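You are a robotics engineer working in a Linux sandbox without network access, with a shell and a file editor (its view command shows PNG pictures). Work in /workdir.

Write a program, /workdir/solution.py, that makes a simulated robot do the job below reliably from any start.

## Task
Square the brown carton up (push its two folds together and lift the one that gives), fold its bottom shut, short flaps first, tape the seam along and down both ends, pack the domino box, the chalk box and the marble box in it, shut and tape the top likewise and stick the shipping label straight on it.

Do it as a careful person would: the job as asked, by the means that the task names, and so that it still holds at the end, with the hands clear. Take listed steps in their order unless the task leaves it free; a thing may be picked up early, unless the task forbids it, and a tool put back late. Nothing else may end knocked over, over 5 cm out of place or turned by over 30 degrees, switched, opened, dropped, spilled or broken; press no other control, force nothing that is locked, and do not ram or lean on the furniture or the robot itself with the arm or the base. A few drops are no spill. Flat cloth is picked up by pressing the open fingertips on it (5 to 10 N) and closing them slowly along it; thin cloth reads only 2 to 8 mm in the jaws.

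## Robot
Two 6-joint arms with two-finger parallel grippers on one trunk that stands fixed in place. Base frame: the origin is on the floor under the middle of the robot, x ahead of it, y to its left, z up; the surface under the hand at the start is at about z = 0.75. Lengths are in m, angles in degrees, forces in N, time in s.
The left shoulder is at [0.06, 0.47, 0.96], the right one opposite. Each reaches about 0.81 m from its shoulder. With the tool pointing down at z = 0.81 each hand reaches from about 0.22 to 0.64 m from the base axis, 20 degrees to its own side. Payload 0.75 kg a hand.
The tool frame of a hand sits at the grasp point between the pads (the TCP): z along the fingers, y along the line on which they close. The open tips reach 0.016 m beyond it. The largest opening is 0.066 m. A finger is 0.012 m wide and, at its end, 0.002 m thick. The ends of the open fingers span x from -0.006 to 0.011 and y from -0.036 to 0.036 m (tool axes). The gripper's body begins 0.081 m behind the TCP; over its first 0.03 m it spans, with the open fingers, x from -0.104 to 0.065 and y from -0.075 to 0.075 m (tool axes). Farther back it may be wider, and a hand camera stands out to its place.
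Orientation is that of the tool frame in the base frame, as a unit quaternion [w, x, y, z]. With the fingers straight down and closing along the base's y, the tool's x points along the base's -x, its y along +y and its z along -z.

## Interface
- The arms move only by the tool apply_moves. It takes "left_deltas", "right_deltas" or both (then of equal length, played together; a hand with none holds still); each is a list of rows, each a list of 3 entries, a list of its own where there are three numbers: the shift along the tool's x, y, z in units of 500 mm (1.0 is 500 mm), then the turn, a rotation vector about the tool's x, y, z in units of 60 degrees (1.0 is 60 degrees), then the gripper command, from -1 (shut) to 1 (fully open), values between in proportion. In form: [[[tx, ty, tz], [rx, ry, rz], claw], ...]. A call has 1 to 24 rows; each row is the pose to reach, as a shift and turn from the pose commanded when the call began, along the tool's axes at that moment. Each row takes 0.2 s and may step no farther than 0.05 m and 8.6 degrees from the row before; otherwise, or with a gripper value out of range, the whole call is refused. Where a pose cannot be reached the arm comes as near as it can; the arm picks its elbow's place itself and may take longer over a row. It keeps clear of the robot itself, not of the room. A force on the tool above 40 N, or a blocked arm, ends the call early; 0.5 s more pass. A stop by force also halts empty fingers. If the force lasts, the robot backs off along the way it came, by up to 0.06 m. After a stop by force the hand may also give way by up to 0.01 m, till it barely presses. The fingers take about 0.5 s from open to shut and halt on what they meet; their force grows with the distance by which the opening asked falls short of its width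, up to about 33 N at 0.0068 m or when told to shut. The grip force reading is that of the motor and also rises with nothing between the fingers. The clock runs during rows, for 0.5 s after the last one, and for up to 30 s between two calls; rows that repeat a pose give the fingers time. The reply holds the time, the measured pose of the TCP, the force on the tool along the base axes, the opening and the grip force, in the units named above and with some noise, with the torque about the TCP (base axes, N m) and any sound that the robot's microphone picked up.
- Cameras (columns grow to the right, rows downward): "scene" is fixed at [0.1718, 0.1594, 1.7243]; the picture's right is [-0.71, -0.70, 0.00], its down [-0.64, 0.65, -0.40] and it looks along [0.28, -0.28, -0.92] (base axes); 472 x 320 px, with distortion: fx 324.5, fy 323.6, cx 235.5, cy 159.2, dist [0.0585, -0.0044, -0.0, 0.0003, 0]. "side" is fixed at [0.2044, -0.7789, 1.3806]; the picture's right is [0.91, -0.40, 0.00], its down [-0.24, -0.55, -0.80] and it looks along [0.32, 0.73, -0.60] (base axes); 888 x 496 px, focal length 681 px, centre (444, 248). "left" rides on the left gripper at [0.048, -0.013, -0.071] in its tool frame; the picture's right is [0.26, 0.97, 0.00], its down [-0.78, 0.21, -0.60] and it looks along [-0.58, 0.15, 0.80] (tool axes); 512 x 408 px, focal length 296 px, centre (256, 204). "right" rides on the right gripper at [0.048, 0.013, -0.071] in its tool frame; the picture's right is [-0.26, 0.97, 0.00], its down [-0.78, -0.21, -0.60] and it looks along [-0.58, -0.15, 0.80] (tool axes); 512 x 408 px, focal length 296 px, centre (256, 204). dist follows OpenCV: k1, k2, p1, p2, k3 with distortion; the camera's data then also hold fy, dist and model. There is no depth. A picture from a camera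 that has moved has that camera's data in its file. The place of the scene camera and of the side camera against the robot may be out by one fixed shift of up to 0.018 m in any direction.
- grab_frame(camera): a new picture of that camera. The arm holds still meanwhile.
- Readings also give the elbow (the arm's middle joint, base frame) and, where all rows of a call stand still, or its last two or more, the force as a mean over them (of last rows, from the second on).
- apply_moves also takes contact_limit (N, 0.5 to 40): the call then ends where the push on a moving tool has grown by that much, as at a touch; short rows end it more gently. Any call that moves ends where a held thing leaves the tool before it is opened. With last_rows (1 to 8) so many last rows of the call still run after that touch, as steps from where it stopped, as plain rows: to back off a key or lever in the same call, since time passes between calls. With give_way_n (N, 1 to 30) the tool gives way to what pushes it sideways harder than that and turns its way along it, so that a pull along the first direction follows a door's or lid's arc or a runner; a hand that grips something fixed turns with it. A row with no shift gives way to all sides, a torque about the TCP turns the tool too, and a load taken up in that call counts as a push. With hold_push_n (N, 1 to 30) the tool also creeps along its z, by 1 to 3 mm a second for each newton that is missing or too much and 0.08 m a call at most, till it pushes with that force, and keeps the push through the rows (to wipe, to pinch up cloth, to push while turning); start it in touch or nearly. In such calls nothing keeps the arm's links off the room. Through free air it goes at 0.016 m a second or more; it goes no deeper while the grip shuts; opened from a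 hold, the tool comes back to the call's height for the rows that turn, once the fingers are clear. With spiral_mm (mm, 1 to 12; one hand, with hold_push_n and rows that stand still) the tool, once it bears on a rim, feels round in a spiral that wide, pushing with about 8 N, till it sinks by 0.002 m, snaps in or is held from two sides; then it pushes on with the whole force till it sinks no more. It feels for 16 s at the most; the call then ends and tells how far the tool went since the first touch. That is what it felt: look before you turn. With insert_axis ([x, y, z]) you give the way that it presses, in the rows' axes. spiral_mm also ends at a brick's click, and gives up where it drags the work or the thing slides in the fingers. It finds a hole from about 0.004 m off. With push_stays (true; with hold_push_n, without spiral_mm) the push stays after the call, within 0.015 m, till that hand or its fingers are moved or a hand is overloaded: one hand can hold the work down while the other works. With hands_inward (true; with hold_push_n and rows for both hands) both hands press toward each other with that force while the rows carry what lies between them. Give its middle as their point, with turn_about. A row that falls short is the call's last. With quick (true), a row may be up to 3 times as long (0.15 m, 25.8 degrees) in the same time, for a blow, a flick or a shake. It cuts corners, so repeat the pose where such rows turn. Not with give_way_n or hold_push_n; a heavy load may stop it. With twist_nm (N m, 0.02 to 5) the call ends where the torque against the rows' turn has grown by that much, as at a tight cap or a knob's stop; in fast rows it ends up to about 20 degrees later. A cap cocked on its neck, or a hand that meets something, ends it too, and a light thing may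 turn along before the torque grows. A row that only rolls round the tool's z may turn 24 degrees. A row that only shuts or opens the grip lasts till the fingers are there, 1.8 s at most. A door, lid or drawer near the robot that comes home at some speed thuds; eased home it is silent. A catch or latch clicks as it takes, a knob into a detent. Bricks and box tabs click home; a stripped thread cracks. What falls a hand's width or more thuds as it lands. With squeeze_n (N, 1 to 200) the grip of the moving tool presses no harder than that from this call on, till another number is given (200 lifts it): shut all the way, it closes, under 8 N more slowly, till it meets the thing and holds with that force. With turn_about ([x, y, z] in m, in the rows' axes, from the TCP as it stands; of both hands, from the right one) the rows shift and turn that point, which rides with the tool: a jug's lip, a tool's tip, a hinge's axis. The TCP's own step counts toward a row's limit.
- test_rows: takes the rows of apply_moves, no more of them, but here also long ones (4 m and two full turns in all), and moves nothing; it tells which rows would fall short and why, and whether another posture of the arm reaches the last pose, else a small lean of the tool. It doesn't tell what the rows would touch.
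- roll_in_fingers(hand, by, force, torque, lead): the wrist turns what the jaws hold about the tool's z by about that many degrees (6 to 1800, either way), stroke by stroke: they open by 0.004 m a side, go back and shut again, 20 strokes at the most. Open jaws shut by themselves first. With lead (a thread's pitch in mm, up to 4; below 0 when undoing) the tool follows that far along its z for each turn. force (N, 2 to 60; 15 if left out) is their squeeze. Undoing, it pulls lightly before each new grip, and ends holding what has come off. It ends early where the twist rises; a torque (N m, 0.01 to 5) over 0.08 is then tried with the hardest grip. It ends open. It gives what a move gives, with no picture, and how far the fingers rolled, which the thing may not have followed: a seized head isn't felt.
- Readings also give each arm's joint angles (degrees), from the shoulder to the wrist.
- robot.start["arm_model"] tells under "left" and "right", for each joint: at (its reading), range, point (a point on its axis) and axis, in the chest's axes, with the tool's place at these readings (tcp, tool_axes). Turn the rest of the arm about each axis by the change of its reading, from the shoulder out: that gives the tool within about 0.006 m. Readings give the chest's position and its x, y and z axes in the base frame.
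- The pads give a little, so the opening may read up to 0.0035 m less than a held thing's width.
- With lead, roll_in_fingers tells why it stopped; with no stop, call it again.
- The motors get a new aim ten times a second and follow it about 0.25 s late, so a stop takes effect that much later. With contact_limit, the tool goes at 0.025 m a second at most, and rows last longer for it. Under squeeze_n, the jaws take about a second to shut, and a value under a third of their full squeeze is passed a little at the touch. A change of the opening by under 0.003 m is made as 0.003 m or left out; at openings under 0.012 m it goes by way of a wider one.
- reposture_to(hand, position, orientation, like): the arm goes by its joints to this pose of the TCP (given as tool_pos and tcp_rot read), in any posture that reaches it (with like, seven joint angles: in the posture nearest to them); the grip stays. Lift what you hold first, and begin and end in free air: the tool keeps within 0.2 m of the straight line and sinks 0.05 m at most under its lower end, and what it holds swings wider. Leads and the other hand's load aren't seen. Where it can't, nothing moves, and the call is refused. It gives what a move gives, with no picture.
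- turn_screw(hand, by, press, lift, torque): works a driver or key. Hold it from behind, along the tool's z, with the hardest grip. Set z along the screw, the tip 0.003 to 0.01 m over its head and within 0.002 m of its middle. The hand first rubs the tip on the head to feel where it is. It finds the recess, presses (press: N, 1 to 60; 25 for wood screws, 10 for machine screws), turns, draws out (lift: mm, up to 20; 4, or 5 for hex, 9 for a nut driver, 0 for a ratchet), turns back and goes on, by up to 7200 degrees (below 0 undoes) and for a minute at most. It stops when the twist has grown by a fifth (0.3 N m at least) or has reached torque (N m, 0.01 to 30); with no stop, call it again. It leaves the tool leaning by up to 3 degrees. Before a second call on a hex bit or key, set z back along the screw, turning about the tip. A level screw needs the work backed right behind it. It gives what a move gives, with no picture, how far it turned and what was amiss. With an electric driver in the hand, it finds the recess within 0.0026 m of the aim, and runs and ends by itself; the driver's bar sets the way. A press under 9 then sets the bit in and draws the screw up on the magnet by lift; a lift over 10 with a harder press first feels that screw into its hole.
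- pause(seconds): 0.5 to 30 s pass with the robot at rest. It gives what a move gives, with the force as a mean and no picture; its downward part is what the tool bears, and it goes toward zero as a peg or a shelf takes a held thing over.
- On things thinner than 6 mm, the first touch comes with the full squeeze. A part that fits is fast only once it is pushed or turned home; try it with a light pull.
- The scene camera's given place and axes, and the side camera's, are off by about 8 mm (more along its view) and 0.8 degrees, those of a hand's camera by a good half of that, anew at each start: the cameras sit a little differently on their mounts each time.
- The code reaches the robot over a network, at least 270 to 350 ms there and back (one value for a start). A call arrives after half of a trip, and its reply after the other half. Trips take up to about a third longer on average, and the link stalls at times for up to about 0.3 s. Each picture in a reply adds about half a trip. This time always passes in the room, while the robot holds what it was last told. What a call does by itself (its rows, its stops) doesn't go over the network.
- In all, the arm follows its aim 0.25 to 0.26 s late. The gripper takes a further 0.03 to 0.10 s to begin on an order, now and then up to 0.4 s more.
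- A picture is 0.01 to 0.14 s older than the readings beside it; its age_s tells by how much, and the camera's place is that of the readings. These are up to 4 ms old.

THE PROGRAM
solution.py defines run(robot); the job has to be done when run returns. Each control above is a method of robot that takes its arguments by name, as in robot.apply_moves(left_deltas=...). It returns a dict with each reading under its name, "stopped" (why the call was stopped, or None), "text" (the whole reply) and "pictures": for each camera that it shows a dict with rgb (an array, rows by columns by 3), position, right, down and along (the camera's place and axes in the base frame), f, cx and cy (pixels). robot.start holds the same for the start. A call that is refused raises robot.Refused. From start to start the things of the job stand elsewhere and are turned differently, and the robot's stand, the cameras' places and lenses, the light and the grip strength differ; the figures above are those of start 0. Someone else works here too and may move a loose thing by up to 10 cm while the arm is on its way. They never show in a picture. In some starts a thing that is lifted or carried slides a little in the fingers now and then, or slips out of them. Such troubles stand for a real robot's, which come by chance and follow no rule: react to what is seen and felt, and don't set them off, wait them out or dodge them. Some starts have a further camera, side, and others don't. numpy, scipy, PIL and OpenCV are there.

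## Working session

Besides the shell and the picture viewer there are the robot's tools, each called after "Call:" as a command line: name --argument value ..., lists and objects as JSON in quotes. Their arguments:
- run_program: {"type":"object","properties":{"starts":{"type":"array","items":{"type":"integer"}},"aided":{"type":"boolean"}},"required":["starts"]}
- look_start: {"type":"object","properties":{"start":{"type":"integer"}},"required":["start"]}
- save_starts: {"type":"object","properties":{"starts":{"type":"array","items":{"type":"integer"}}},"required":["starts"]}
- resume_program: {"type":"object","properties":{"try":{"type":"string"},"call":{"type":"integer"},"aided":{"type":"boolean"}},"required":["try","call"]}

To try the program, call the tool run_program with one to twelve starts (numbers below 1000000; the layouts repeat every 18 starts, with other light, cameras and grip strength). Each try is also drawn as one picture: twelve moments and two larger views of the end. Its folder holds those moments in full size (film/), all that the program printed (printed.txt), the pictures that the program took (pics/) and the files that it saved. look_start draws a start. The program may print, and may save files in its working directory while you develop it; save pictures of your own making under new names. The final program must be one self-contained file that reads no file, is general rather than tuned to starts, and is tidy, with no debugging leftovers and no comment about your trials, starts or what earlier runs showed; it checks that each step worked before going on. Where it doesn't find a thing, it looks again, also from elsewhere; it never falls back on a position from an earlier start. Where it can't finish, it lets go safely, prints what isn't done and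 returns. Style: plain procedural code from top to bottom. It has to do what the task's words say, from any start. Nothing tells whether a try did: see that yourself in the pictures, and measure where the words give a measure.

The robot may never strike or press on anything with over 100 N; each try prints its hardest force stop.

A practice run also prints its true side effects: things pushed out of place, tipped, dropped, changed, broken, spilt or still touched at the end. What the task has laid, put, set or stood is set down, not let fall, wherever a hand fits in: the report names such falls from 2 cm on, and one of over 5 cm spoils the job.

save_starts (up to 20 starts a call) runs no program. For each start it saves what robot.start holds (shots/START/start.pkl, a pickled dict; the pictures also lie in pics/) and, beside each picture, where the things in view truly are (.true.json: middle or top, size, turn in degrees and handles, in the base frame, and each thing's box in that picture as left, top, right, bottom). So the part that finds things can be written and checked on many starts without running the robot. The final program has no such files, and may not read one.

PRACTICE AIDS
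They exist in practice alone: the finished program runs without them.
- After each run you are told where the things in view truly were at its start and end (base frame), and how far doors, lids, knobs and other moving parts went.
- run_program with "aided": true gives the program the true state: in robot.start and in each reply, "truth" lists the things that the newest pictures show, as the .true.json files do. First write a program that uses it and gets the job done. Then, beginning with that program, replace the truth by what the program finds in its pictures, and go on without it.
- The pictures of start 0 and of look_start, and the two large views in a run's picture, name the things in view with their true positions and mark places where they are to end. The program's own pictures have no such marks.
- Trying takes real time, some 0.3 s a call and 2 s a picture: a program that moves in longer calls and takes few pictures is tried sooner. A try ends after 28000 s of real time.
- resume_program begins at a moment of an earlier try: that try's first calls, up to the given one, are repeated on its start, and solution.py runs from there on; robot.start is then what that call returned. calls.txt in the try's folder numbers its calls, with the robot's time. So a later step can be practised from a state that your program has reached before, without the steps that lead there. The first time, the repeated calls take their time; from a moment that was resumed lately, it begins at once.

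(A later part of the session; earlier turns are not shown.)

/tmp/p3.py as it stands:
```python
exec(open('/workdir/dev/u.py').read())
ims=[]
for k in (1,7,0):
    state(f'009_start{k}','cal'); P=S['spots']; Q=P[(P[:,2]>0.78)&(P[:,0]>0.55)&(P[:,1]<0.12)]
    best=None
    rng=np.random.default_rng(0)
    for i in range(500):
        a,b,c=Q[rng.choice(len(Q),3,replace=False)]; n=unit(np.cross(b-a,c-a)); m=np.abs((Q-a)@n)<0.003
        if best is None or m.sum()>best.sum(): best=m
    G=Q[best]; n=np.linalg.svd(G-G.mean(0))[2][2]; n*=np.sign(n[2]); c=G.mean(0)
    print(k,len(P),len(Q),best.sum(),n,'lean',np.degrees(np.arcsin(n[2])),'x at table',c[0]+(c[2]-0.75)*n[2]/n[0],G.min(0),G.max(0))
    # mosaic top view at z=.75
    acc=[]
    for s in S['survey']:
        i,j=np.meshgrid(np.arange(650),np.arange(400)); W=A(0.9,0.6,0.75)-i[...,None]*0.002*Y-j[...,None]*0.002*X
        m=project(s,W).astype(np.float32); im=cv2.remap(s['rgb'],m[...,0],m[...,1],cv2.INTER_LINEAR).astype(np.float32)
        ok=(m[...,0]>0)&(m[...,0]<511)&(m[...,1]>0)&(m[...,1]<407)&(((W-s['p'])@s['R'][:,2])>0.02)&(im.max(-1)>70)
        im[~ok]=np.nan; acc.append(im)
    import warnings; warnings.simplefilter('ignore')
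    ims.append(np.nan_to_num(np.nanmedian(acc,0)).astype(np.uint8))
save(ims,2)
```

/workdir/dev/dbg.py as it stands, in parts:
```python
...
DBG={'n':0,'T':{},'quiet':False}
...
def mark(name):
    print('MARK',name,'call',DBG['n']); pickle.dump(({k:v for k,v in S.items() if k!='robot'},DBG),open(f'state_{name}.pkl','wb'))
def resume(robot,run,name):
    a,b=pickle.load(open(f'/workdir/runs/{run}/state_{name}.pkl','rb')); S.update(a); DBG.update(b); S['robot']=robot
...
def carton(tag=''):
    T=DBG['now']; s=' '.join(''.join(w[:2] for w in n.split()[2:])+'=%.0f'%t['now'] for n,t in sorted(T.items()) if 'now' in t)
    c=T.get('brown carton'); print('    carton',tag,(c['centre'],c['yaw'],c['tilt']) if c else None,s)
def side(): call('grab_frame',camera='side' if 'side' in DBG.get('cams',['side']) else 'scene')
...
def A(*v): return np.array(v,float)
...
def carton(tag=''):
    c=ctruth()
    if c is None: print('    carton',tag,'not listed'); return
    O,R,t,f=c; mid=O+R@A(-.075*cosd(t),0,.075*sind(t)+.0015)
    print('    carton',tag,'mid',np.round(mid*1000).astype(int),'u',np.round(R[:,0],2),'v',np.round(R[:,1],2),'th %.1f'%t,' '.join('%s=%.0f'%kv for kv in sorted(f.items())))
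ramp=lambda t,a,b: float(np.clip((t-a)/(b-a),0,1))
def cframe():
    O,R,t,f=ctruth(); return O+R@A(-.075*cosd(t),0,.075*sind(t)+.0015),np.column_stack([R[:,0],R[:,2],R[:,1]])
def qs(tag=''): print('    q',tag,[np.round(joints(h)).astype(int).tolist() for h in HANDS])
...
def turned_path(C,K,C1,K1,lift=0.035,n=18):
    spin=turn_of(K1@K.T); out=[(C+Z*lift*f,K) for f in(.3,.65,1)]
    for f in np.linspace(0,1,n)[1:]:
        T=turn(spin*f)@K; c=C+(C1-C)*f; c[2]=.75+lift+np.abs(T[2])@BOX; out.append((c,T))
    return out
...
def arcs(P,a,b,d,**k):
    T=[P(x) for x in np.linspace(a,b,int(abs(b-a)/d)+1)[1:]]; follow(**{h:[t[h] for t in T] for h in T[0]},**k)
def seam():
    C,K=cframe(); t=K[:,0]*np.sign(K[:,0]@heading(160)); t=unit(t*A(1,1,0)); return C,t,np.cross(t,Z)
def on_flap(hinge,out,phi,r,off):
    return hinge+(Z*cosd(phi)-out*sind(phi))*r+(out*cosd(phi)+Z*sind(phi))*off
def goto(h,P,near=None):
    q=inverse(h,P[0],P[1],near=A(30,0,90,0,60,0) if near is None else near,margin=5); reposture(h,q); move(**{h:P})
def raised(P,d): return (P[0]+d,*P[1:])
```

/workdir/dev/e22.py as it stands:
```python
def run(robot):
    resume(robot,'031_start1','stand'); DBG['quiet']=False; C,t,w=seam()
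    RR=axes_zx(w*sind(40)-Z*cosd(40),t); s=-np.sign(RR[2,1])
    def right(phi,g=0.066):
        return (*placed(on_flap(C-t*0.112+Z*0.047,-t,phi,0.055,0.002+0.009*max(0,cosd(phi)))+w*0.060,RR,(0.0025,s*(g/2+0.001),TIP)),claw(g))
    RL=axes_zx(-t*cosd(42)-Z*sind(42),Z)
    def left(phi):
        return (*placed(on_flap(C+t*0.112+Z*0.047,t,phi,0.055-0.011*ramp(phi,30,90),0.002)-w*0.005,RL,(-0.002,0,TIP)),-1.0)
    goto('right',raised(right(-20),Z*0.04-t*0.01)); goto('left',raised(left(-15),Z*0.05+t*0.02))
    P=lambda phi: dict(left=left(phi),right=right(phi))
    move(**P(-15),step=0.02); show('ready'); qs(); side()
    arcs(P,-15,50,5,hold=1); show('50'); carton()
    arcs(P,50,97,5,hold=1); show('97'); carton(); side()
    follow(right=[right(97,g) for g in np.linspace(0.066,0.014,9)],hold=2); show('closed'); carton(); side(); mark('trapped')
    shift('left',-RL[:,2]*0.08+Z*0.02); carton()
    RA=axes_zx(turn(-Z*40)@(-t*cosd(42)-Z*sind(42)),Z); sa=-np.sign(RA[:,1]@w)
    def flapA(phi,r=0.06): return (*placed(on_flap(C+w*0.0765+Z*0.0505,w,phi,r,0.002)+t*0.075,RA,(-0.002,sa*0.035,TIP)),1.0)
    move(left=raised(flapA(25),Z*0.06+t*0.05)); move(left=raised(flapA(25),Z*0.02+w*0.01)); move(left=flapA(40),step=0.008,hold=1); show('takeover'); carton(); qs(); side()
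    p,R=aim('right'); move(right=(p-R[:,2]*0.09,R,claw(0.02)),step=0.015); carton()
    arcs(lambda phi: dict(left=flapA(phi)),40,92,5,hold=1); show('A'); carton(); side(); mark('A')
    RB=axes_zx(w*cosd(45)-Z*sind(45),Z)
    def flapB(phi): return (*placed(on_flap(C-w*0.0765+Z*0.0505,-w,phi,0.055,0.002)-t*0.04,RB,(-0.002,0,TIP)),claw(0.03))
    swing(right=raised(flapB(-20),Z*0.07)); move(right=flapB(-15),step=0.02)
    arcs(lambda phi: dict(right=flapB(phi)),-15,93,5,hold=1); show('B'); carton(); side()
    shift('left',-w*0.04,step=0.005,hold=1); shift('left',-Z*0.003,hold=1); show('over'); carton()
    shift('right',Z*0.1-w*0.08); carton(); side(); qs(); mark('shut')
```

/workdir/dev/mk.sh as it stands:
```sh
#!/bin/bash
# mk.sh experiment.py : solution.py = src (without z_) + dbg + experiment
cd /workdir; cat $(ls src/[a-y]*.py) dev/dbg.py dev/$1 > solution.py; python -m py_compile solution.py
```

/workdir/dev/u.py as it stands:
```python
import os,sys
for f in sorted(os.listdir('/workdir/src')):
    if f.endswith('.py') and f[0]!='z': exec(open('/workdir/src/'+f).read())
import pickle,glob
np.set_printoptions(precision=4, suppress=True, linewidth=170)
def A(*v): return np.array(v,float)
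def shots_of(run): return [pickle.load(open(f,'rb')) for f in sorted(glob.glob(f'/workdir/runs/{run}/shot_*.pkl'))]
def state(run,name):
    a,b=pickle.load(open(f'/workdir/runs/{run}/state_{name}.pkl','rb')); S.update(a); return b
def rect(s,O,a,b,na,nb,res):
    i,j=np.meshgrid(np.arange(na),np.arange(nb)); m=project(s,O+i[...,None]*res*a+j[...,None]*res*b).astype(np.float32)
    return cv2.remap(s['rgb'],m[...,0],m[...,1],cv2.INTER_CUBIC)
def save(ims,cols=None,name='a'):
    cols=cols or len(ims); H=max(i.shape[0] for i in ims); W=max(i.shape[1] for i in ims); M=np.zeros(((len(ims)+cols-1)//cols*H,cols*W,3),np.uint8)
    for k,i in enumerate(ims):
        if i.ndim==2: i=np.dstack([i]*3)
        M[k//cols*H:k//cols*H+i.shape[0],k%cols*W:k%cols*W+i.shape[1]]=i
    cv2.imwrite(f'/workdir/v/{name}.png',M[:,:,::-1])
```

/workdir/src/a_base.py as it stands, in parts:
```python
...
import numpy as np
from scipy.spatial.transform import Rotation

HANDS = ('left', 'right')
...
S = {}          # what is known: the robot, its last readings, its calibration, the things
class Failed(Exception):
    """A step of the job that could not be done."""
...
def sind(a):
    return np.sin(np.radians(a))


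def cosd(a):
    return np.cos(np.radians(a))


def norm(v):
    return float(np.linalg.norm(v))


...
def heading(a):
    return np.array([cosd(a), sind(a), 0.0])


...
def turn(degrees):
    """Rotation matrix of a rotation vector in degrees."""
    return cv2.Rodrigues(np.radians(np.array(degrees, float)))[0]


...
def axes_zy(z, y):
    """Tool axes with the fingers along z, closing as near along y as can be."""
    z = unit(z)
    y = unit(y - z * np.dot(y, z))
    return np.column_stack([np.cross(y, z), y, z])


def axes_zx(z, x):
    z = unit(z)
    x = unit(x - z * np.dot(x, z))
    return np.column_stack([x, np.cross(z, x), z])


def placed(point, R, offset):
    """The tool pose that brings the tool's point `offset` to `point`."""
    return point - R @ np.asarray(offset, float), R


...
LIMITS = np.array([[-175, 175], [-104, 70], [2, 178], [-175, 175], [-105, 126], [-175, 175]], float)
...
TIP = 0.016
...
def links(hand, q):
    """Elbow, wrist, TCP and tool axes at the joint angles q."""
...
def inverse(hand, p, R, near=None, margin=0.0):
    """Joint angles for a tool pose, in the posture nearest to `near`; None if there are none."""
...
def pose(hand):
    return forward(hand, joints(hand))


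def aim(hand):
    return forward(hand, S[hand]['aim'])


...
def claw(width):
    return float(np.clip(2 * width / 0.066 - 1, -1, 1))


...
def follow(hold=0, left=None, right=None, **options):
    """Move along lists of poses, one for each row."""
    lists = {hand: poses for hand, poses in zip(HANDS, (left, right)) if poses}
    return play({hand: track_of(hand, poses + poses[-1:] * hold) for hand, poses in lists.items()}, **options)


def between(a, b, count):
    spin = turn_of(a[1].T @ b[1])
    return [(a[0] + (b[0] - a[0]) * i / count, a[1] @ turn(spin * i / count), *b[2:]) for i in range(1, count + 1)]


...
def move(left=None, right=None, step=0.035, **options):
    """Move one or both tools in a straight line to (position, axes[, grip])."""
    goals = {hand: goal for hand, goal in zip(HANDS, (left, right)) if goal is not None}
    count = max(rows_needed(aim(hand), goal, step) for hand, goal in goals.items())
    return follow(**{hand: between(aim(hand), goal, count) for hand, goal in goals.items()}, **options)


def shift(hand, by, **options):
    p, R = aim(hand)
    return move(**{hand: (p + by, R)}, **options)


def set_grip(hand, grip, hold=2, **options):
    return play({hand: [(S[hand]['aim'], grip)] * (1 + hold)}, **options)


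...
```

View /workdir/v/a.png

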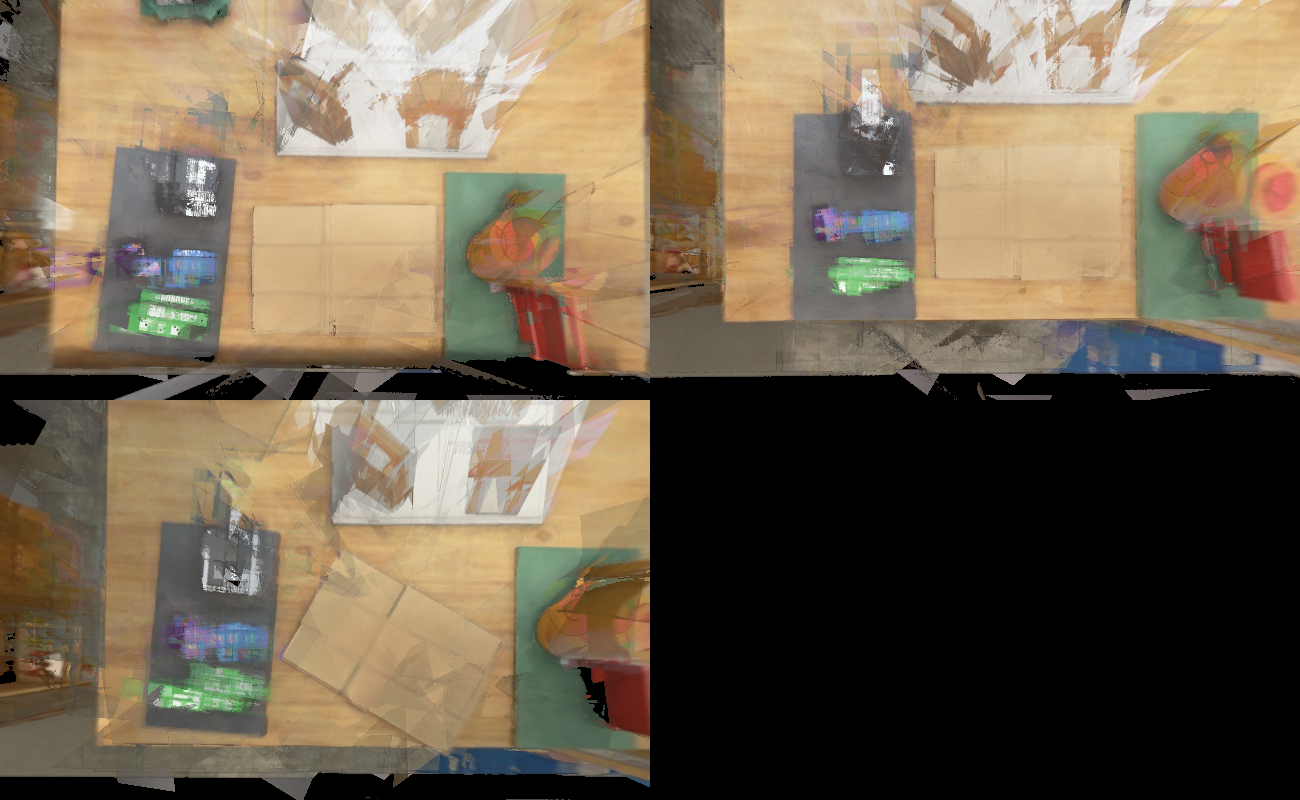

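```bash
cd /workdir
cp /tmp/p3.py dev/mosaic0.py
cat > src/c_room.py <<'E'


# ---------------------------------------------------------------- room to move

def block(centre, size, R=np.eye(3)):
    return np.array(centre, float), R, np.array(size, float) / 2


def outline(low, high, spacing=0.022):
    """Points along the edges of a box."""
    lines = [np.linspace(a, b, int(abs(b - a) / spacing) + 2) for a, b in zip(low, high)]
    grid = np.stack(np.meshgrid(*lines, indexing='ij'), -1).reshape(-1, 3)
    return grid[((grid == np.array(low)) | (grid == np.array(high))).sum(1) >= 2]


TRUNK = {'trunk plate': block([-0.07, 0, 0.80], [0.5, 1.4, 0.06]), 'trunk pole': block([0, 0, 1.3], [0.07, 0.07, 1.0])}
HOUSING = np.vstack([outline([-0.017, -0.075, -0.097], [0.017, 0.075, -0.078]),
                     outline([0.02, -0.03, -0.092], [0.068, 0.03, -0.068]),
                     outline([-0.104, -0.026, -0.14], [-0.035, 0.026, -0.09]),
                     outline([-0.035, -0.028, -0.24], [0.028, 0.028, -0.1], 0.035)])
FINGER = np.array([[x, y, z] for z, xs, ys in ((0.016, (-0.003, 0.008), (0.002,)), (-0.003, (-0.01, 0.013), (0, 0.01)),
                                                 (-0.022, (-0.018, 0.019), (0, 0.018)), (-0.04, (-0.025, 0.025), (0.005, 0.025)),
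                                                 (-0.06, (-0.025, 0.025), (0.005, 0.03))) for x in xs for y in ys])


def gripper_points(width):
    finger = FINGER + [0, width / 2, 0]
    return np.vstack([finger, finger * [1, -1, 1], HOUSING])


def body(hand, q, grip, load=None):
    """Points on a hand, its forearm and what it holds, with a radius for each."""
    elbow, wrist, p, R = links(hand, q)
    points = gripper_points((grip + 1) * 0.033)
    points = p + (points if load is None else np.vstack([points, load])) @ R.T
    return np.vstack([points, np.linspace(wrist, elbow, 9)]), np.r_[np.zeros(len(points)), np.full(9, 0.045)]


def distances(points, box):
    """Signed distances of points from a box."""
    d = np.abs((points - box[0]) @ box[1]) - box[2]
    return np.linalg.norm(np.maximum(d, 0), axis=-1) + np.minimum(d.max(-1), 0)


def clearances(solid, boxes):
    return {name: float((distances(solid[0], box) - solid[1]).min()) for name, box in boxes.items()}


def apart(a, b):
    return float((cdist(a[0], b[0]) - a[1][:, None] - b[1]).min())
E
sed -i 's/^from scipy.spatial.transform import Rotation/from scipy.spatial.distance import cdist\nfrom scipy.spatial.transform import Rotation/' src/a_base.py
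cat > dev/dry.py <<'E'
# dry.py eN.py : runs an experiment on a kinematic mock; prints reach failures and smallest clearances per call
import sys,os,traceback,builtins
exec(open('/workdir/dev/u.py').read())
os.makedirs('/tmp/dry',exist_ok=True); os.chdir('/tmp/dry')
exec(open('/workdir/dev/dbg.py').read()); exec(open('/workdir/dev/'+sys.argv[1]).read())
def yawR(a): return turn(Z*a)
def room1():
    n=turn(Y*30)
    return dict(TRUNK,table=block([.6,0,.70],[.86,2,.1]),stand=block(A(.59,-.167,.75)+n@A(.003,0,.15),[.006,.425,.3],n),
        feeder=block([.513,.226,.793],[.12,.118,.076],yawR(-95)),domino=block([.273,.247,.773],[.14,.05,.034],yawR(-98)),
        chalk=block([.361,.214,.77],[.09,.054,.028],yawR(-91)),marble=block([.375,.323,.778],[.055,.055,.045]),**({} if DBG.get('load') is not None else dict(gun=block([.37,-.41,.788],[.31,.125,.064],yawR(10)))))
def line():
    f=[x for x in traceback.extract_stack() if x.name=='run']; return f[-1].lineno if f else 0
def play(tracks,**o):
    worst={}; q5=99; lim=99
    for k in range(max(map(len,tracks.values()))):
        for h,tr in tracks.items(): S[h]['aim'],S[h]['grip']=tr[min(k,len(tr)-1)]
        B={h:body(h,S[h]['aim'],S[h]['grip'],DBG.get('load') if h=='right' else None) for h in HANDS}
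        for h in tracks:
            q=S[h]['aim']; q5=min(q5,abs(q[4])); lim=min(lim,(q-LIMITS[:,0]).min(),(LIMITS[:,1]-q).min())
            for n,d in clearances(B[h],room1()).items(): worst[h[0]+':'+n]=min(worst.get(h[0]+':'+n,9),d)
        worst['arms']=min(worst.get('arms',9),apart(*B.values()))
    bad=' '.join('%s=%.0f'%(k,v*1000) for k,v in worst.items() if v<0.025)+(' q5=%.0f'%q5 if q5<20 else '')+(' lim=%.0f'%lim if lim<8 else '')
    if bad.strip() or '-v' in sys.argv: builtins.print('line',line(),bad,[np.round(S[h]['aim']).astype(int).tolist() for h in tracks])
    return True
def reposture(h,q):
    if q is None: raise Failed('reposture unreachable')
    S[h]['aim']=q
def call(n,**k): return S['read']
def joints(h): return S[h]['aim']
show=carton=side=mark=picture=qs=gun=lambda *a,**k:None
print=lambda *a,**k:None
try: run(None); builtins.print('ok')
except Failed as e: builtins.print('FAILED line',[x.lineno for x in traceback.extract_tb(e.__traceback__) if x.name=='run'],e)
E
python - <<'E'
s=open('/workdir/dev/e22.py').read()
s=s.replace("RR=axes_zx(w*sind(40)-Z*cosd(40),t);","RR=axes_zx(w*sind(40)-Z*cosd(40)-t*0.3,t);")
open('/workdir/dev/e22.py','w').write(s)
E
python dev/dry.py e22.py -v
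```

```text
line 9  [[37, 34, 53, 10, 51, 56]]
line 9 l:trunk pole=9 [[85, 25, 71, -48, 70, -100]]
line 11 l:trunk pole=15 [[83, 29, 75, -50, 63, -95], [38, 32, 64, 11, 43, 56]]
line 12  [[77, 35, 69, -49, 59, -100], [44, 25, 77, 5, 36, 64]]
line 13  [[77, 37, 71, -51, 56, -95], [46, 26, 84, 4, 27, 66]]
line 14  [[45, 24, 91, 7, 22, 62]]
line 15  [[83, 28, 73, -49, 65, -98]]
line 18  lim=5 [[61, 3, 101, -8, 29, -170]]
FAILED line [18] the left hand cannot reach [0.343 0.022 1.034]
```

```bash
cd /workdir; sed -n '/^def run/,$p' runs/010_start7/solution.py | cut -c1-240; cut -c1-200 runs/010_start7/printed.txt; python - <<'E'
import pickle
a,b=pickle.load(open('/workdir/runs/031_start1/state_stand.pkl','rb')); print({k:v for k,v in b['T'].items() if 'gun' in k or 'green' in k or 'label' in k})
E
```

```text
def run(robot):
    resume(robot,'009_start7','cal'); fixcal()
    G=A(0.463,-0.476,0.785); a=heading(10); b=np.cross(Z,a)
    P=G+a*GA-b*0.017-Z*0.004; R=axes_zx(-Z,-a)
    swing(right=(P+Z*0.12,R),left=look_pose('left',(0.47,0.0,0.92),(0.47,-0.3,0.8),Z)); move(right=(P+Z*0.04,R),step=0.02); show('over','r')
    move(right=(P,R),step=0.015); show('at','r')
    set_grip('right',-1,hold=4); show('grip','r'); gun(); mark('grip')
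    R1=gunR(-55,-X); N=ROLLER+A(0,0,0.029); N0=P+R@N; path=[]
    for _,Rk in between((P,R),(P,R1),18):
        path.append(placed(N0+Z*0.012*np.sqrt(1-Rk[2,2]**2),Rk,N))
    for k in range(3):
        follow(right=path[6*k:6*k+6]); show(k,'r'); gun()
    shift('right',Z*0.06); show('up','r'); gun(); picture('right'); mark('up')
    R=gunR(-35,-X); Q=A(0.55,-0.22,0.761+0.012)
    move(right=placed(Q+Z*0.03,R,ROLLER),left=look_pose('left',(0.52,-0.06,0.86),(0.5,-0.22,0.8),Z)); show('over'); gun(); picture('left'); side(); mark('over')
40 over r [ 421 -501  822] err [2.  0.6 0.6] [ 0.  -0.5  0.6] F [0.9, -1.0, 3.4] gap 0.066 
41 at r [ 421 -500  782] err [2.5 0.7 0.9] [-0.1 -0.   0.4] F [1.6, -1.5, 3.0] gap 0.066 
42 grip r [ 421 -501  781] err [ 2.3  0.4 -0.2] [-0.1 -0.1  0.3] F [2.4, -1.1, 6.1] gap 0.0218 
    gun [0.463, -0.476, 0.785] 0 in tool [-46.  17.  -4.] [48.  0. -4.] pivot 0 inplane -0 grip 23.1 []
MARK grip call 42
43 0 r [ 429 -486  828] err [-1.5 -0.1 -2.3] [-0.2  0.2  0.3] F [-7.0, 3.0, -0.8] gap 0.0218 
    gun [0.476, -0.473, 0.831] 30 in tool [-46.  16.  -4.] [47. -1. -4.] pivot 0 inplane -0 grip 23.0 []
44 1 r [ 449 -496  872] err [-1.8 -0.8 -4. ] [-0.6  0.5 -0. ] F [-7.5, 3.8, -0.7] gap 0.0218 
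    gun [0.498, -0.494, 0.868] 60 in tool [-46.  15.  -4.] [47. -2. -4.] pivot 0 inplane -0 grip 22.3 []
45 2 r [ 475 -527  903] err [ 0.2 -0.9 -1.5] [-0.4 -0.9  0.2] F [-6.9, 5.8, 1.1] gap 0.0218 
    gun [0.522, -0.532, 0.889] 89 in tool [-46.  15.  -5.] [47. -2. -5.] pivot -0 inplane 0 grip 22.8 []
46 up r [ 475 -528  960] err [ 0.2 -1.5 -4.2] [-0.7  1.3  0.1] F [7.4, -5.5, -8.0] gap 0.0218 
    gun [0.521, -0.532, 0.944] 89 in tool [-46.  14.  -4.] [47. -2. -5.] pivot 0 inplane -0 grip 23.2 []
MARK up call 47
Traceback (most recent call last):
  File "solution.py", line 492, in run
    move(right=placed(Q+Z*0.03,R,ROLLER),left=look_pose('left',(0.52,-0.06,0.86),(0.5,-0.22,0.8),Z)); show('over'); gun(); picture('left'); side(); mark('over')
    ~~~~^^^^^^^^^^^^^^^^^^^^^^^^^^^^^^^^^^^^^^^^^^^^^^^^^^^^^^^^^^^^^^^^^^^^^^^^^^^^^^^^^^^^^^^^^^^^
  File "solution.py", line 252, in move
    return follow(**{hand: between(aim(hand), goal, count) for hand, goal in goals.items()}, **options)
  File "solution.py", line 236, in follow
    return play({hand: track_of(hand, poses + poses[-1:] * hold) for hand, poses in lists.items()}, **options)
                       ~~~~~~~~^^^^^^^^^^^^^^^^^^^^^^^^^^^^^^^^^
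  File "solution.py", line 227, in track_of
    raise Failed(f'the {hand} hand cannot reach {np.round(target[0], 3)}')
<run_path>.Failed: the left hand cannot reach [ 0.482 -0.09   0.891]
{'shipping label': {'name': 'shipping label', 'centre': [0.487, 0.228, 0.831], 'size': [0.076, 0.114, 0.0], 'yaw': -95.0, 'tilt': 0, 'foot_top_z': [0.83, 0.832]}, 'red tape gun': {'name': 'red tape gun', 'centre': [0.358, -0.389, 0.785], 'size': [0.307, 0.125, 0.058], 'yaw': 10.0, 'tilt': 0, 'foot_top_z': [0.756, 0.814], 'handles': [[0.269, -0.422, 0.785]]}, 'label feeder': {'name': 'label feeder', 'centre': [0.513, 0.226, 0.793], 'size': [0.12, 0.118, 0.075], 'yaw': -95.0, 'tilt': 0, 'foot_top_z': [0.756, 0.831]}, 'green side board': {'name': 'green side board', 'centre': [0.359, -0.403, 0.753], 'size': [0.24, 0.4, 0.006], 'yaw': -90.0, 'tilt': 0, 'foot_top_z': [0.75, 0.756]}}
```

```bash
cd /workdir; cat >> src/c_room.py <<'E'


def joint_way(hand, poses, first):
    """Joint angles along the poses, beginning in the posture nearest to `first`; None where there is no such way."""
    way, q = [], first
    for target in poses:
        q = inverse(hand, target[0], target[1], near=q, margin=4)
        if q is None or (way and np.abs(q - way[-1]).max() > 110):
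            return None
        way.append(q)
    return np.array(way)


def ease(way):
    """Degrees that a way keeps from the joints' ends and from a straight wrist or elbow."""
    return float(min((way - LIMITS[:, 0]).min(), (LIMITS[:, 1] - way).min(), np.abs(way[:, 4]).min() - 12,
                     way[:, 2].min() - 25))


def postures(hand, poses):
    """The ways along the poses with the wrist bent either way, the easier one first."""
    ways = [joint_way(hand, poses, np.array([0, 0, 0, 0, bend, 0])) for bend in (900, -900)]
    return sorted((way for way in ways if way is not None and abs(np.sign(way[:, 4]).sum()) == len(way)), key=ease, reverse=True)
E
python - <<'E'
s=open('/workdir/dev/dbg.py').read()
a=s.index('def goto'); b=s.index('def raised')
s=s[:a]+'''def goto(h,P,*then):
    W=postures(h,[P,*then])
    if not W: raise Failed(f'no posture {h}')
    reposture(h,W[0][0]); move(**{h:P})
'''+s[b:]
s=s.replace("def seam():\n","def seam():\n    if 'fake' in DBG: return DBG['fake']\n")
s+='''
def expect(C,t): pass
GA=-0.048
ROLLER=A(-(0.1415-GA),-0.0335,-0.004)
def gunR(n,t):
    a=-Z*cosd(n)+t*sind(n); b=-Z*sind(n)-t*cosd(n); return np.column_stack([-a,b,np.cross(-a,b)])
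GUNPTS=np.array([(GA-a,b+0.017,z) for z in(-0.033,0.026) for a,b in [(.037+.0535*cosd(k),.009+.0535*sind(k)) for k in range(0,360,30)]+[(.1415+.012*cosd(k),-.0505+.012*sind(k)) for k in range(0,360,60)]+[(.13,-.0245),(0,-.035),(.07,-.05)]]+[(GA-a,b,z) for a in(-.153,-.12,-.09) for b in(-.012,.012) for z in(-.018,.01)])
def gun():
    g=DBG['now'].get('red tape gun')
    if not g: print('   no gun'); return
    p,R=pose('right'); c=R.T@(g['centre']-p); hd=R.T@(g['handles'][0]-p); d=c-hd
    print('    gun in tool',np.round(c*1000),np.round(hd*1000),'pivot %.0f inplane %.0f'%(np.degrees(np.arctan2(d[2],-d[0])),np.degrees(np.arcsin(d[1]/norm(d)))-10.3),[n for n in DBG['now'] if 'tape' in n and 'gun' not in n])
'''
open('/workdir/dev/dbg.py','w').write(s)
s=open('/workdir/dev/dry.py').read()
s=s.replace("print=lambda","def expect(C,t): DBG['fake']=(C,t,np.cross(t,Z))\nprint=lambda")
open('/workdir/dev/dry.py','w').write(s)
E
cat > dev/e23.py <<'E'
def run(robot):
    resume(robot,'027_start1','square'); DBG['quiet']=False; C,K=cframe(); h='right'
    z=(K[:,2]*cosd(25)+K[:,0]*sind(25))*cosd(5)-Z*sind(5); R=axes_zy(z,-Z); p=C+K@A(0,.0765,-.1075)
    rel=A(0,.0765,-.1075),K.T@axes_zy(z*A(1,1,0),-Z)
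    u=heading(148-180); K1=np.column_stack([u,np.cross(-Z,u),-Z]); C1=A(.40,-.14,.75+.1255)
    path=[(c+k@rel[0],k@rel[1]) for c,k in turned_path(C,K,C1,K1,n=20)]
    goto(h,(p-z*0.05+Z*0.06,R,claw(0.04)),*path)
    move(right=(p-z*0.05,R)); move(right=(p,R),step=0.015,hold=1); set_grip(h,-1,hold=4); follow(right=path)
    move(right=(C1+K1@rel[0]-Z*0.001,K1@rel[1]),step=0.008,hold=1)
    set_grip(h,claw(0.03)); shift(h,Z*0.08); carton(); mark('stand'); expect(C1,-u); C,t,w=seam()
    RR=axes_zx(w*sind(40)-Z*cosd(40)-t*0.1,t); s=-np.sign(RR[2,1])
    def right(phi,g=0.066):
        return (*placed(on_flap(C-t*0.112+Z*0.047,-t,phi,0.055,0.002+0.009*max(0,cosd(phi)))+w*0.060,RR,(0.0025,s*(g/2+0.001),TIP)),claw(g))
    RL=axes_zx(-t*cosd(42)-Z*sind(42),Z)
    def left(phi):
        return (*placed(on_flap(C+t*0.112+Z*0.047,t,phi,0.055-0.011*ramp(phi,30,90),0.002)-w*0.005,RL,(-0.002,0,TIP)),-1.0)
    RA=axes_zx(turn(-Z*35)@(-t*cosd(42)-Z*sind(42)),Z); sa=-np.sign(RA[:,1]@w)
    def flapA(phi,r=0.06): return (*placed(on_flap(C+w*0.0765+Z*0.0505,w,phi,r,0.002)+t*0.085,RA,(-0.002,sa*0.035,TIP)),1.0)
    goto('right',raised(right(-15),Z*0.04-t*0.01),right(90)); goto('left',raised(left(-15),Z*0.05+t*0.02),left(90),flapA(40),flapA(90))
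    P=lambda phi: dict(left=left(phi),right=right(phi))
    move(**P(-15),step=0.02); show('ready'); qs(); side()
    arcs(P,-15,50,5,hold=1); show('50'); carton()
    arcs(P,50,97,5,hold=1); show('97'); carton(); side()
    follow(right=[right(97,g) for g in np.linspace(0.066,0.014,9)],hold=2); show('closed'); carton(); side(); mark('trapped')
    shift('left',-RL[:,2]*0.08+Z*0.02); carton()
    move(left=raised(flapA(25),Z*0.05+t*0.06))
    move(left=raised(flapA(25),Z*0.02+w*0.01))
    move(left=flapA(40),step=0.008,hold=1); show('takeover'); carton(); qs(); side()
    p,R=aim('right'); move(right=(p-R[:,2]*0.09,R,claw(0.02)),step=0.015); carton()
    arcs(lambda phi: dict(left=flapA(phi)),40,92,5,hold=1); show('A'); carton(); side(); mark('A')
    RB=axes_zx(w*cosd(50)-Z*sind(50),t)
    def flapB(phi): return (*placed(on_flap(C-w*0.0765+Z*0.0505,-w,phi,0.055,0.003)-t*0.05,RB,(0.002,0,TIP)),-1.0)
    move(right=raised(flapB(-20),Z*0.07))
    move(right=flapB(-15),step=0.02)
    arcs(lambda phi: dict(right=flapB(phi)),-15,93,5,hold=1); show('B'); carton(); side()
    shift('left',-w*0.043,step=0.005,hold=1); shift('left',-Z*0.003,hold=1); show('over'); carton()
    shift('right',Z*0.1-w*0.08); carton(); side(); qs(); mark('shut')
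    G=A(0.358,-0.389,0.785); a=heading(10); b=np.cross(Z,a); DBG['load']=None
    P=G+a*GA-b*0.017-Z*0.004; R=axes_zx(-Z,-a)
    R1=gunR(-55,t); N=ROLLER+A(0,0,0.029); N0=P+R@N; path=[placed(N0+Z*0.012*np.sqrt(1-Rk[2,2]**2),Rk,N) for _,Rk in between((P,R),(P,R1),18)]
    over=placed(C-t*0.15+Z*0.11,gunR(5,t),ROLLER)
    goto('right',(P+Z*0.15,R,1.0),*path,over); move(right=(P,R),step=0.02); set_grip('right',-1,hold=4); gun(); DBG['load']=GUNPTS
    follow(right=path); gun()
    shift('right',Z*0.22)
    move(right=over); show('over'); gun(); side(); mark('gun')
E
python dev/dry.py e23.py -v
```

```text
line 7  [[96, 10, 139, -103, 76, 60]]
line 8 r:trunk plate=12 [[96, 23, 139, -106, 80, 72]]
line 8 r:trunk plate=7 [[86, 26, 134, -115, 76, 72]]
line 8 r:trunk plate=7 [[86, 26, 134, -115, 76, 72]]
line 8 r:trunk plate=11 [[54, 6, 95, -25, 79, 90]]
line 9  [[54, 7, 100, -26, 73, 93]]
line 10  [[54, 7, 100, -26, 73, 93]]
line 10  [[54, 5, 87, -25, 86, 87]]
line 19  [[27, 23, 69, 18, 51, 55]]
FAILED line [19] no posture left
```

```bash
cd /workdir; python - <<'E'
s=open('/workdir/dev/dbg.py').read()
s=s.replace("    if not W: raise Failed(f'no posture {h}')\n","    if not W: raise Failed(f'no posture {h} '+str([[(lambda q:None if q is None else np.round(q).astype(int).tolist())(inverse(h,x[0],x[1],near=A(0,0,0,0,b,0))) for x in ([P,*then][::max(1,len(then)//4)])] for b in(900,-900)]))\n")
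open('/workdir/dev/dbg.py','w').write(s)
E
python dev/dry.py e23.py
```

```text
line 8 r:trunk plate=12 [[96, 23, 139, -106, 80, 72]]
line 8 r:trunk plate=7 [[86, 26, 134, -115, 76, 72]]
line 8 r:trunk plate=7 [[86, 26, 134, -115, 76, 72]]
line 8 r:trunk plate=11 [[54, 6, 95, -25, 79, 90]]
FAILED line [19] no posture left [[[80, 21, 79, -44, 53, -113], [74, 37, 71, -47, 43, -111], [55, 22, 87, 21, 25, 153], [58, 27, 88, 22, 19, 153]], [[80, 21, 79, 136, -53, 67], [74, 37, 71, 133, -43, 69], [55, 22, 87, -159, -25, -27], [58, 27, 88, -158, -19, -27]]]
```

```bash
cd /workdir; python - <<'E'
s=open('/workdir/dev/e23.py').read()
s=s.replace("RL=axes_zx(-t*cosd(42)-Z*sind(42),Z)","RL=axes_zx(-t*cosd(46)-Z*sind(46),-Z)").replace("RL,(-0.002,0,TIP)","RL,(0.007,0,TIP)")
s=s.replace("(-t*cosd(42)-Z*sind(42)),Z); sa","(-t*cosd(50)-Z*sind(50)),-Z); sa").replace("RA,(-0.002,sa","RA,(0.007,sa").replace("sind(5)","sind(8)").replace("cosd(5)","cosd(8)")
open('/workdir/dev/e23.py','w').write(s)
E
python dev/dry.py e23.py -v | tail -32
```

```text
line 7  [[96, 8, 138, -101, 73, 57]]
line 8 r:trunk plate=19 [[96, 20, 139, -105, 76, 70]]
line 8 r:trunk plate=12 [[86, 24, 134, -114, 72, 70]]
line 8 r:trunk plate=12 [[86, 24, 134, -114, 72, 70]]
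line 8 r:trunk plate=11 [[54, 6, 95, -25, 79, 90]]
line 9  [[54, 7, 100, -26, 73, 93]]
line 10  [[54, 7, 100, -26, 73, 93]]
line 10  [[54, 5, 87, -25, 86, 87]]
line 19  [[27, 23, 69, 18, 51, 55]]
line 19  [[79, 22, 73, -37, 57, 60]]
line 21  [[77, 27, 76, -40, 51, 64], [28, 23, 77, 20, 43, 53]]
line 22  [[73, 36, 64, -36, 50, 57], [35, 18, 86, 15, 37, 61]]
line 23  [[73, 39, 66, -39, 46, 61], [38, 20, 93, 16, 28, 60]]
line 24  [[37, 18, 99, 20, 24, 55]]
line 25  [[77, 27, 72, -38, 54, 60]]
line 26  [[57, 12, 86, 9, 43, -14]]
line 27  [[53, 23, 75, 13, 44, -20]]
line 28  [[56, 26, 76, 11, 39, -18]]
line 29  [[35, 3, 106, 18, 32, 57]]
line 30  [[58, 30, 78, 10, 33, -16]]
line 33  [[21, -15, 115, 30, 50, 40]]
line 34  [[22, -10, 124, 38, 38, 30]]
line 35  [[29, 6, 117, 42, 28, 28]]
line 36  [[63, 34, 71, 5, 35, -7]]
line 36  [[63, 34, 71, 5, 35, -8]]
line 37  [[21, -14, 119, 32, 47, 37]]
FAILED line [42] no posture right [[[12, -13, 130, 0, 63, 2], [4, 10, 140, 39, 35, -26], [-5, 11, 141, 65, 48, -41], [-12, 16, 143, 83, 63, -48], [-16, 22, 146, 98, 79, -49]], [[12, -13, 130, 0, 63, 2], [4, 10, 140, 39, 35, -26], [-5, 11, 141, 65, 48, -41], [-12, 16, 143, -97, -63, 132], [-16, 22, 146, -82, -79, 131]]]
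```

```bash
cd /workdir; sed -i 's/,\*path,over); move/,*path,*between(path[-1],over,5)); move/' dev/e23.py; python dev/dry.py e23.py -v | tail -8; dev/mk.sh e23.py
```

```text
line 37  [[21, -14, 119, 32, 47, 37]]
line 42  [[12, -13, 130, 0, 63, 2]]
line 42 r:table=15 r:gun=-28 [[12, 11, 140, 0, 29, 2]]
line 42 r:table=15 r:gun=-28 [[12, 11, 140, 0, 29, 2]]
line 43 r:table=5 [[-16, 26, 147, 105, 88, -49]]
line 44  [[-16, -20, 137, 97, 76, 7]]
line 45  [[8, 11, 92, 101, 51, 77]]
ok
```

Call:
resume_program --try "027_start1" --call 71 --aided true

```text
start 1: the program ran to its end; ended at 208 s after 49 calls; force stops 4, the hardest at 52 N; side effects: parcel front top is still touched; picture: runs/036_start1/film.png
truly, at the start (base frame, m): domino box middle [0.273, 0.247, 0.773], turned -98.0 degrees; brown carton inside top [0.317, -0.008, 0.828], turned -90.0 degrees; chalk box middle [0.361, 0.214, 0.77], turned -91.0 degrees; marble box middle [0.375, 0.323, 0.778], turned -87.0 degrees; shipping label middle [0.487, 0.228, 0.831], turned -95.0 degrees; brown carton left wall middle [0.362, 0.027, 0.758], turned to 2.0 degrees (shut 90.0, open 0.0); brown carton front bottom flap middle [0.273, -0.009, 0.752], turned to 0.0 degrees (shut 90.0, open 0.0); brown carton left bottom flap middle [0.277, 0.027, 0.758], turned to 0.0 degrees (shut 90.0, open 0.0); brown carton back wall middle [0.363, -0.158, 0.761], turned to 178.0 degrees (shut 90.0, open 0.0); brown carton front top flap middle [0.451, -0.008, 0.752], turned to 0.0 degrees (shut 90.0, open 0.0); brown carton left top flap middle [0.447, 0.028, 0.758], turned to 0.0 degrees (shut 90.0, open 0.0); brown carton back bottom flap middle [0.274, -0.158, 0.761], turned to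 0.0 degrees (shut 90.0, open 0.0); brown carton back top flap middle [0.452, -0.157, 0.761], turned to 0.0 degrees (shut 90.0, open 0.0); black packing board middle [0.391, 0.272, 0.753], turned -95.0 degrees; brown carton right wall middle [0.363, -0.193, 0.754], turned to 2.0 degrees (shut 90.0, open 0.0); brown carton right bottom flap middle [0.278, -0.194, 0.754], turned to -0.0 degrees (shut 90.0, open 0.0)
truly, at the end (base frame, m): brown carton middle [0.436, -0.19, 0.862], turned 43.0 degrees; domino box middle [0.273, 0.247, 0.773], turned -98.0 degrees; chalk box middle [0.361, 0.214, 0.77], turned -91.0 degrees; marble box middle [0.375, 0.323, 0.778], turned -87.0 degrees; shipping label middle [0.487, 0.228, 0.831], turned -95.0 degrees; brown carton right top flap middle [0.341, -0.149, 0.996], turned to 0.7 degrees (shut 90.0, open 0.0); brown carton front top flap middle [0.384, -0.118, 0.86], turned to 1.1 degrees (shut 90.0, open 0.0); brown carton right wall middle [0.39, -0.219, 0.998], turned to 79.2 degrees (shut 90.0, open 0.0); brown carton back top flap middle [0.267, -0.2, 0.912], turned to 0.8 degrees (shut 90.0, open 0.0); brown carton right bottom flap middle [0.439, -0.288, 1.0], turned to 0.8 degrees (shut 90.0, open 0.0); brown carton back wall middle [0.317, -0.273, 0.914], turned to 100.8 degrees (shut 90.0, open 0.0); brown carton left top flap middle [0.314, -0.174, 0.777], turned to 1.3 degrees (shut 90.0, open 0.0); brown carton left wall middle [0.363, -0.244, 0.778], turned to 79.2 degrees (shut 90.0, open 0.0); brown carton front bottom flap middle [0.49, -0.261, 0.863], turned to -5.1 degrees (shut 90.0, open 0.0); brown carton back bottom flap middle [0.368, -0.345, 0.916], turned to -0.5 degrees (shut 90.0, open 0.0);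 brown carton left bottom flap middle [0.414, -0.305, 0.798], turned to 30.7 degrees (shut 90.0, open 0.0)
truly, parts that move: brown carton left wall turns from 90 (shut) to 0 (open) degrees: 2 at the start, 2 to 116.7 on the way, 79.2 at the end; brown carton front bottom flap turns from 90 (shut) to 0 (open) degrees: 0 at the start, -5.4 to 8.8 on the way, -5.1 at the end; brown carton left bottom flap turns from 90 (shut) to 0 (open) degrees: 0 at the start, 0 to 63.4 on the way, 30.7 at the end; brown carton back wall turns from 90 (shut) to 0 (open) degrees: 178 at the start, 45.1 to 178 on the way, 100.8 at the end; brown carton front top flap turns from 90 (shut) to 0 (open) degrees: 0 at the start, -4.8 to 14.1 on the way, 1.1 at the end; brown carton left top flap turns from 90 (shut) to 0 (open) degrees: 0 at the start, -1.4 to 3 on the way, 1.3 at the end; brown carton back bottom flap turns from 90 (shut) to 0 (open) degrees: 0 at the start, -30.6 to 5.9 on the way, -0.5 at the end; brown carton back top flap turns from 90 (shut) to 0 (open) degrees: 0 at the start, -1 to 10.7 on the way, 0.8 at the end
commanded pose is now the measured one']
    carton  mid [ 396 -183  885] u [ 0.92 -0.39 -0.  ] v [ 0.05  0.13 -0.99] th 116.6 babo=-13 fbo=3 ft=-1 lbo=29 lt=-1 rbo=-0 rt=-1
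99 A l [366 -56 952] err [1.7 0.6 9. ] [-0.3 -0.7  0.1] F [1.6, -1.6, 3.6] gap 0.0658 
99 A r [ 440 -160 1004] err [-0.3  0.1 -1. ] [-0.1  0.1  0. ] F [0.4, -0.2, 3.0] gap 0.02 
    carton  mid [ 396 -184  884] u [ 0.92 -0.39 -0.  ] v [ 0.05  0.13 -0.99] th 116.7 babo=-13 fbo=3 ft=-1 lbo=29 lt=-1 rbo=-0 rt=-1
MARK A call 100
   >> 103 ['stopped in row 19 (right hand): the force on the tool passed its limit at 40 N (the readings are from after the stop); the commanded pose is now the m']
104 B l [366 -56 950] err [1.5 1.  6.2] [-0.  -0.7 -0. ] F [-0.7, 0.6, -0.8] gap 0.0657 
104 B r [ 426 -178 1024] err [-0.5  0.4  0.1] [0.  0.1 0. ] F [-2.7, -0.4, 8.0] gap 0.0102 
    carton  mid [ 354 -160  893] u [ 0.88 -0.48 -0.03] v [ 0.14  0.32 -0.94] th 89.7 babo=-13 bat=10 fbo=3 ft=-1 lbo=30 rbo=-0 rt=-1
107 over l [353 -86 957] err [10.6  7.2 16.4] [ 0.1 -1.5  0.4] F [-2.1, 10.8, 3.1] gap 0.0652 
107 over r [ 427 -180 1023] err [ 0.3 -2.2 -0.8] [-1.4 -1.   1.2] F [-3.0, -6.4, 8.6] gap 0.013 
    carton  mid [ 349 -180  892] u [ 0.96 -0.29 -0.02] v [ 0.08  0.34 -0.94] th 85.4 babo=-13 fbo=0 ft=-1 lbo=30 lt=3 rbo=-0 rt=-1
    carton  mid [ 335 -227  980] u [ 0.95 -0.3  -0.02] v [ 0.13  0.45 -0.88] th 100.2 babo=-13 fbo=9 ft=2 lbo=31 lt=1 rbo=-0 rt=-1
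    q  [[62, 32, 73, 4, 34, -6], [22, -18, 110, 31, 51, 38]]
MARK shut call 109
   >> 110 ['stopped (right hand): the force on the tool passed its limit at 52 N (the readings are from after the stop); the commanded pose is now the measured on']
   >> 112 ['stopped in row 5 (right hand): the force on the tool passed its limit at 52 N (the readings are from after the stop); the commanded pose is now the me']
    gun in tool [  34. -106.  150.] [ 118. -136.  120.] pivot 20 inplane 8 []
   >> 115 ['stopped in row 3 (right hand): the force on the tool passed its limit at 50 N (the readings are from after the stop); the commanded pose is now the me']
    gun in tool [  44. -109.  145.] [ 127. -138.  112.] pivot 22 inplane 7 []
   >> 118 ['stopped in row 14 (right hand): the held thing left the tool; the commanded pose is now the measured one']
119 over l [346 -93 958] err [ 4.2  0.3 17.6] [-0.9 -0.9  0.3] F [-0.7, 1.0, -0.4] gap 0.0658 
119 over r [ 504 -269 1174] err [ 0.7 -0.4 -1.9] [-0.3  0.1 -0.1] F [0.2, 0.1, 0.8] gap 0.0 
   no gun
MARK gun call 120
```

```bash
cd /workdir; head -24 runs/036_start1/printed.txt | cut -c1-190; cat > dev/crop.py <<'E'
# crop.py run cols x0 y0 x1 y1 scale [first last]: montage of side pictures
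import sys,glob,cv2,numpy as np
r,cols,x0,y0,x1,y1=sys.argv[1],*map(int,sys.argv[2:7]); sc=float(sys.argv[7]); F=sorted(glob.glob(f'/workdir/runs/{r}/pics/*_side.png'))
if len(sys.argv)>8: F=F[int(sys.argv[8]):int(sys.argv[9])]
I=[cv2.putText(cv2.resize(cv2.imread(f)[y0:y1,x0:x1],None,fx=sc,fy=sc,interpolation=cv2.INTER_CUBIC),f[-12:-9],(3,14),0,.5,(0,255,255)) for f in F]
while len(I)%cols: I.append(I[0]*0)
cv2.imwrite('/workdir/v/m.png',np.vstack([np.hstack(I[i:i+cols]) for i in range(0,len(I),cols)]))
E
python dev/crop.py 036_start1 2 100 0 700 420 1 0 4
```

```text
    carton  mid [ 398 -134  876] u [ 0.85 -0.52 -0.  ] v [ 0.  0. -1.] th 89.5 babo=-1 bat=0 fbo=0 ft=0 lbo=-0 rbo=0 rt=-0
MARK stand call 80
85 ready l [281 -68 990] err [-0.1 -0.3 -1.9] [0.2 0.2 0.3] F [-1.1, -1.2, 2.5] gap 0.0 
85 ready r [ 554 -142 1017] err [-0.6 -0.4  9.6] [ 0.6 -0.6  0.4] F [6.1, 3.1, 1.9] gap 0.0659 
    q  [[78, 26, 77, -40, 51, 65], [29, 23, 76, 20, 44, 53]]
87 50 l [ 313 -102  972] err [-14.5  -6.   -2.1] [-0.1  0.7 -1.2] F [-10.0, 10.0, 1.3] gap 0.0 
87 50 r [ 512 -119 1008] err [ 9.9 -9.9  8.8] [-0.4 -1.8 -0.3] F [14.5, 2.6, 1.9] gap 0.0657 
    carton  mid [ 420 -144  876] u [ 0.92 -0.4   0.  ] v [ 0.  0. -1.] th 103.5 babo=-8 fbo=-1 ft=2 lbo=38 lt=0 rbo=15 rt=-0
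88 97 l [ 313 -108  935] err [-19.2  -9.2  -0.9] [-0.5  1.1 -1.5] F [-10.5, -0.5, 5.7] gap 0.0 
88 97 r [ 499 -102  982] err [12.  -2.2 29.5] [ 1.8 -3.5 -0.5] F [7.9, -0.5, 18.6] gap 0.0643 
    carton  mid [ 432 -128  875] u [ 0.92 -0.39 -0.  ] v [-0.01 -0.01 -1.  ] th 107.2 babo=-31 bat=-1 fbo=-2 ft=14 lbo=63 rbo=6 rt=-2
90 closed l [ 315 -108  933] err [-17.2  -8.4  -3.6] [-0.2  0.9 -1.5] F [-9.6, -0.1, 3.8] gap 0.0 
90 closed r [ 493 -122  985] err [16.4 -4.8 49.1] [ 3.  -5.6 -0.9] F [15.0, 2.6, 20.8] gap 0.0237 
    carton  mid [ 430 -159  876] u [ 0.9  -0.43  0.  ] v [ 0.  0. -1.] th 111.4 babo=-20 fbo=1 ft=-5 lbo=47 lt=-0 rbo=4 rt=-1
MARK trapped call 91
    carton  mid [ 430 -158  876] u [ 0.9  -0.44  0.  ] v [ 0.  0. -1.] th 112.0 babo=-20 fbo=1 ft=-4 lbo=46 lt=-0 rbo=3 rt=-1
95 takeover l [390 -28 998] err [13.1  9.   6.9] [-0.2 -0.8  1.2] F [2.2, 8.3, 9.4] gap 0.065 
95 takeover r [ 492 -122  986] err [14.8 -5.7 49.7] [ 2.7 -5.9 -0.6] F [5.1, -5.3, 21.1] gap 0.023 
    carton  mid [ 429 -159  876] u [ 0.9  -0.43  0.  ] v [ 0.  0. -1.] th 111.7 babo=-20 fbo=2 ft=-4 lbo=46 lt=-0 rbo=2 rt=-1
    q  [[54, 24, 78, 11, 39, -17], [36, 14, 97, 19, 23, 55]]
   >> 97 ['stopped in row 6 (right hand): the held thing left the tool; the commanded pose is now the measured one']
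    carton  mid [ 396 -183  885] u [ 0.92 -0.39 -0.  ] v [ 0.05  0.13 -0.99] th 116.6 babo=-13 fbo=3 ft=-1 lbo=29 lt=-1 rbo=-0 rt=-1
99 A l [366 -56 952] err [1.7 0.6 9. ] [-0.3 -0.7  0.1] F [1.6, -1.6, 3.6] gap 0.0658 
99 A r [ 440 -160 1004] err [-0.3  0.1 -1. ] [-0.1  0.1  0. ] F [0.4, -0.2, 3.0] gap 0.02 
```

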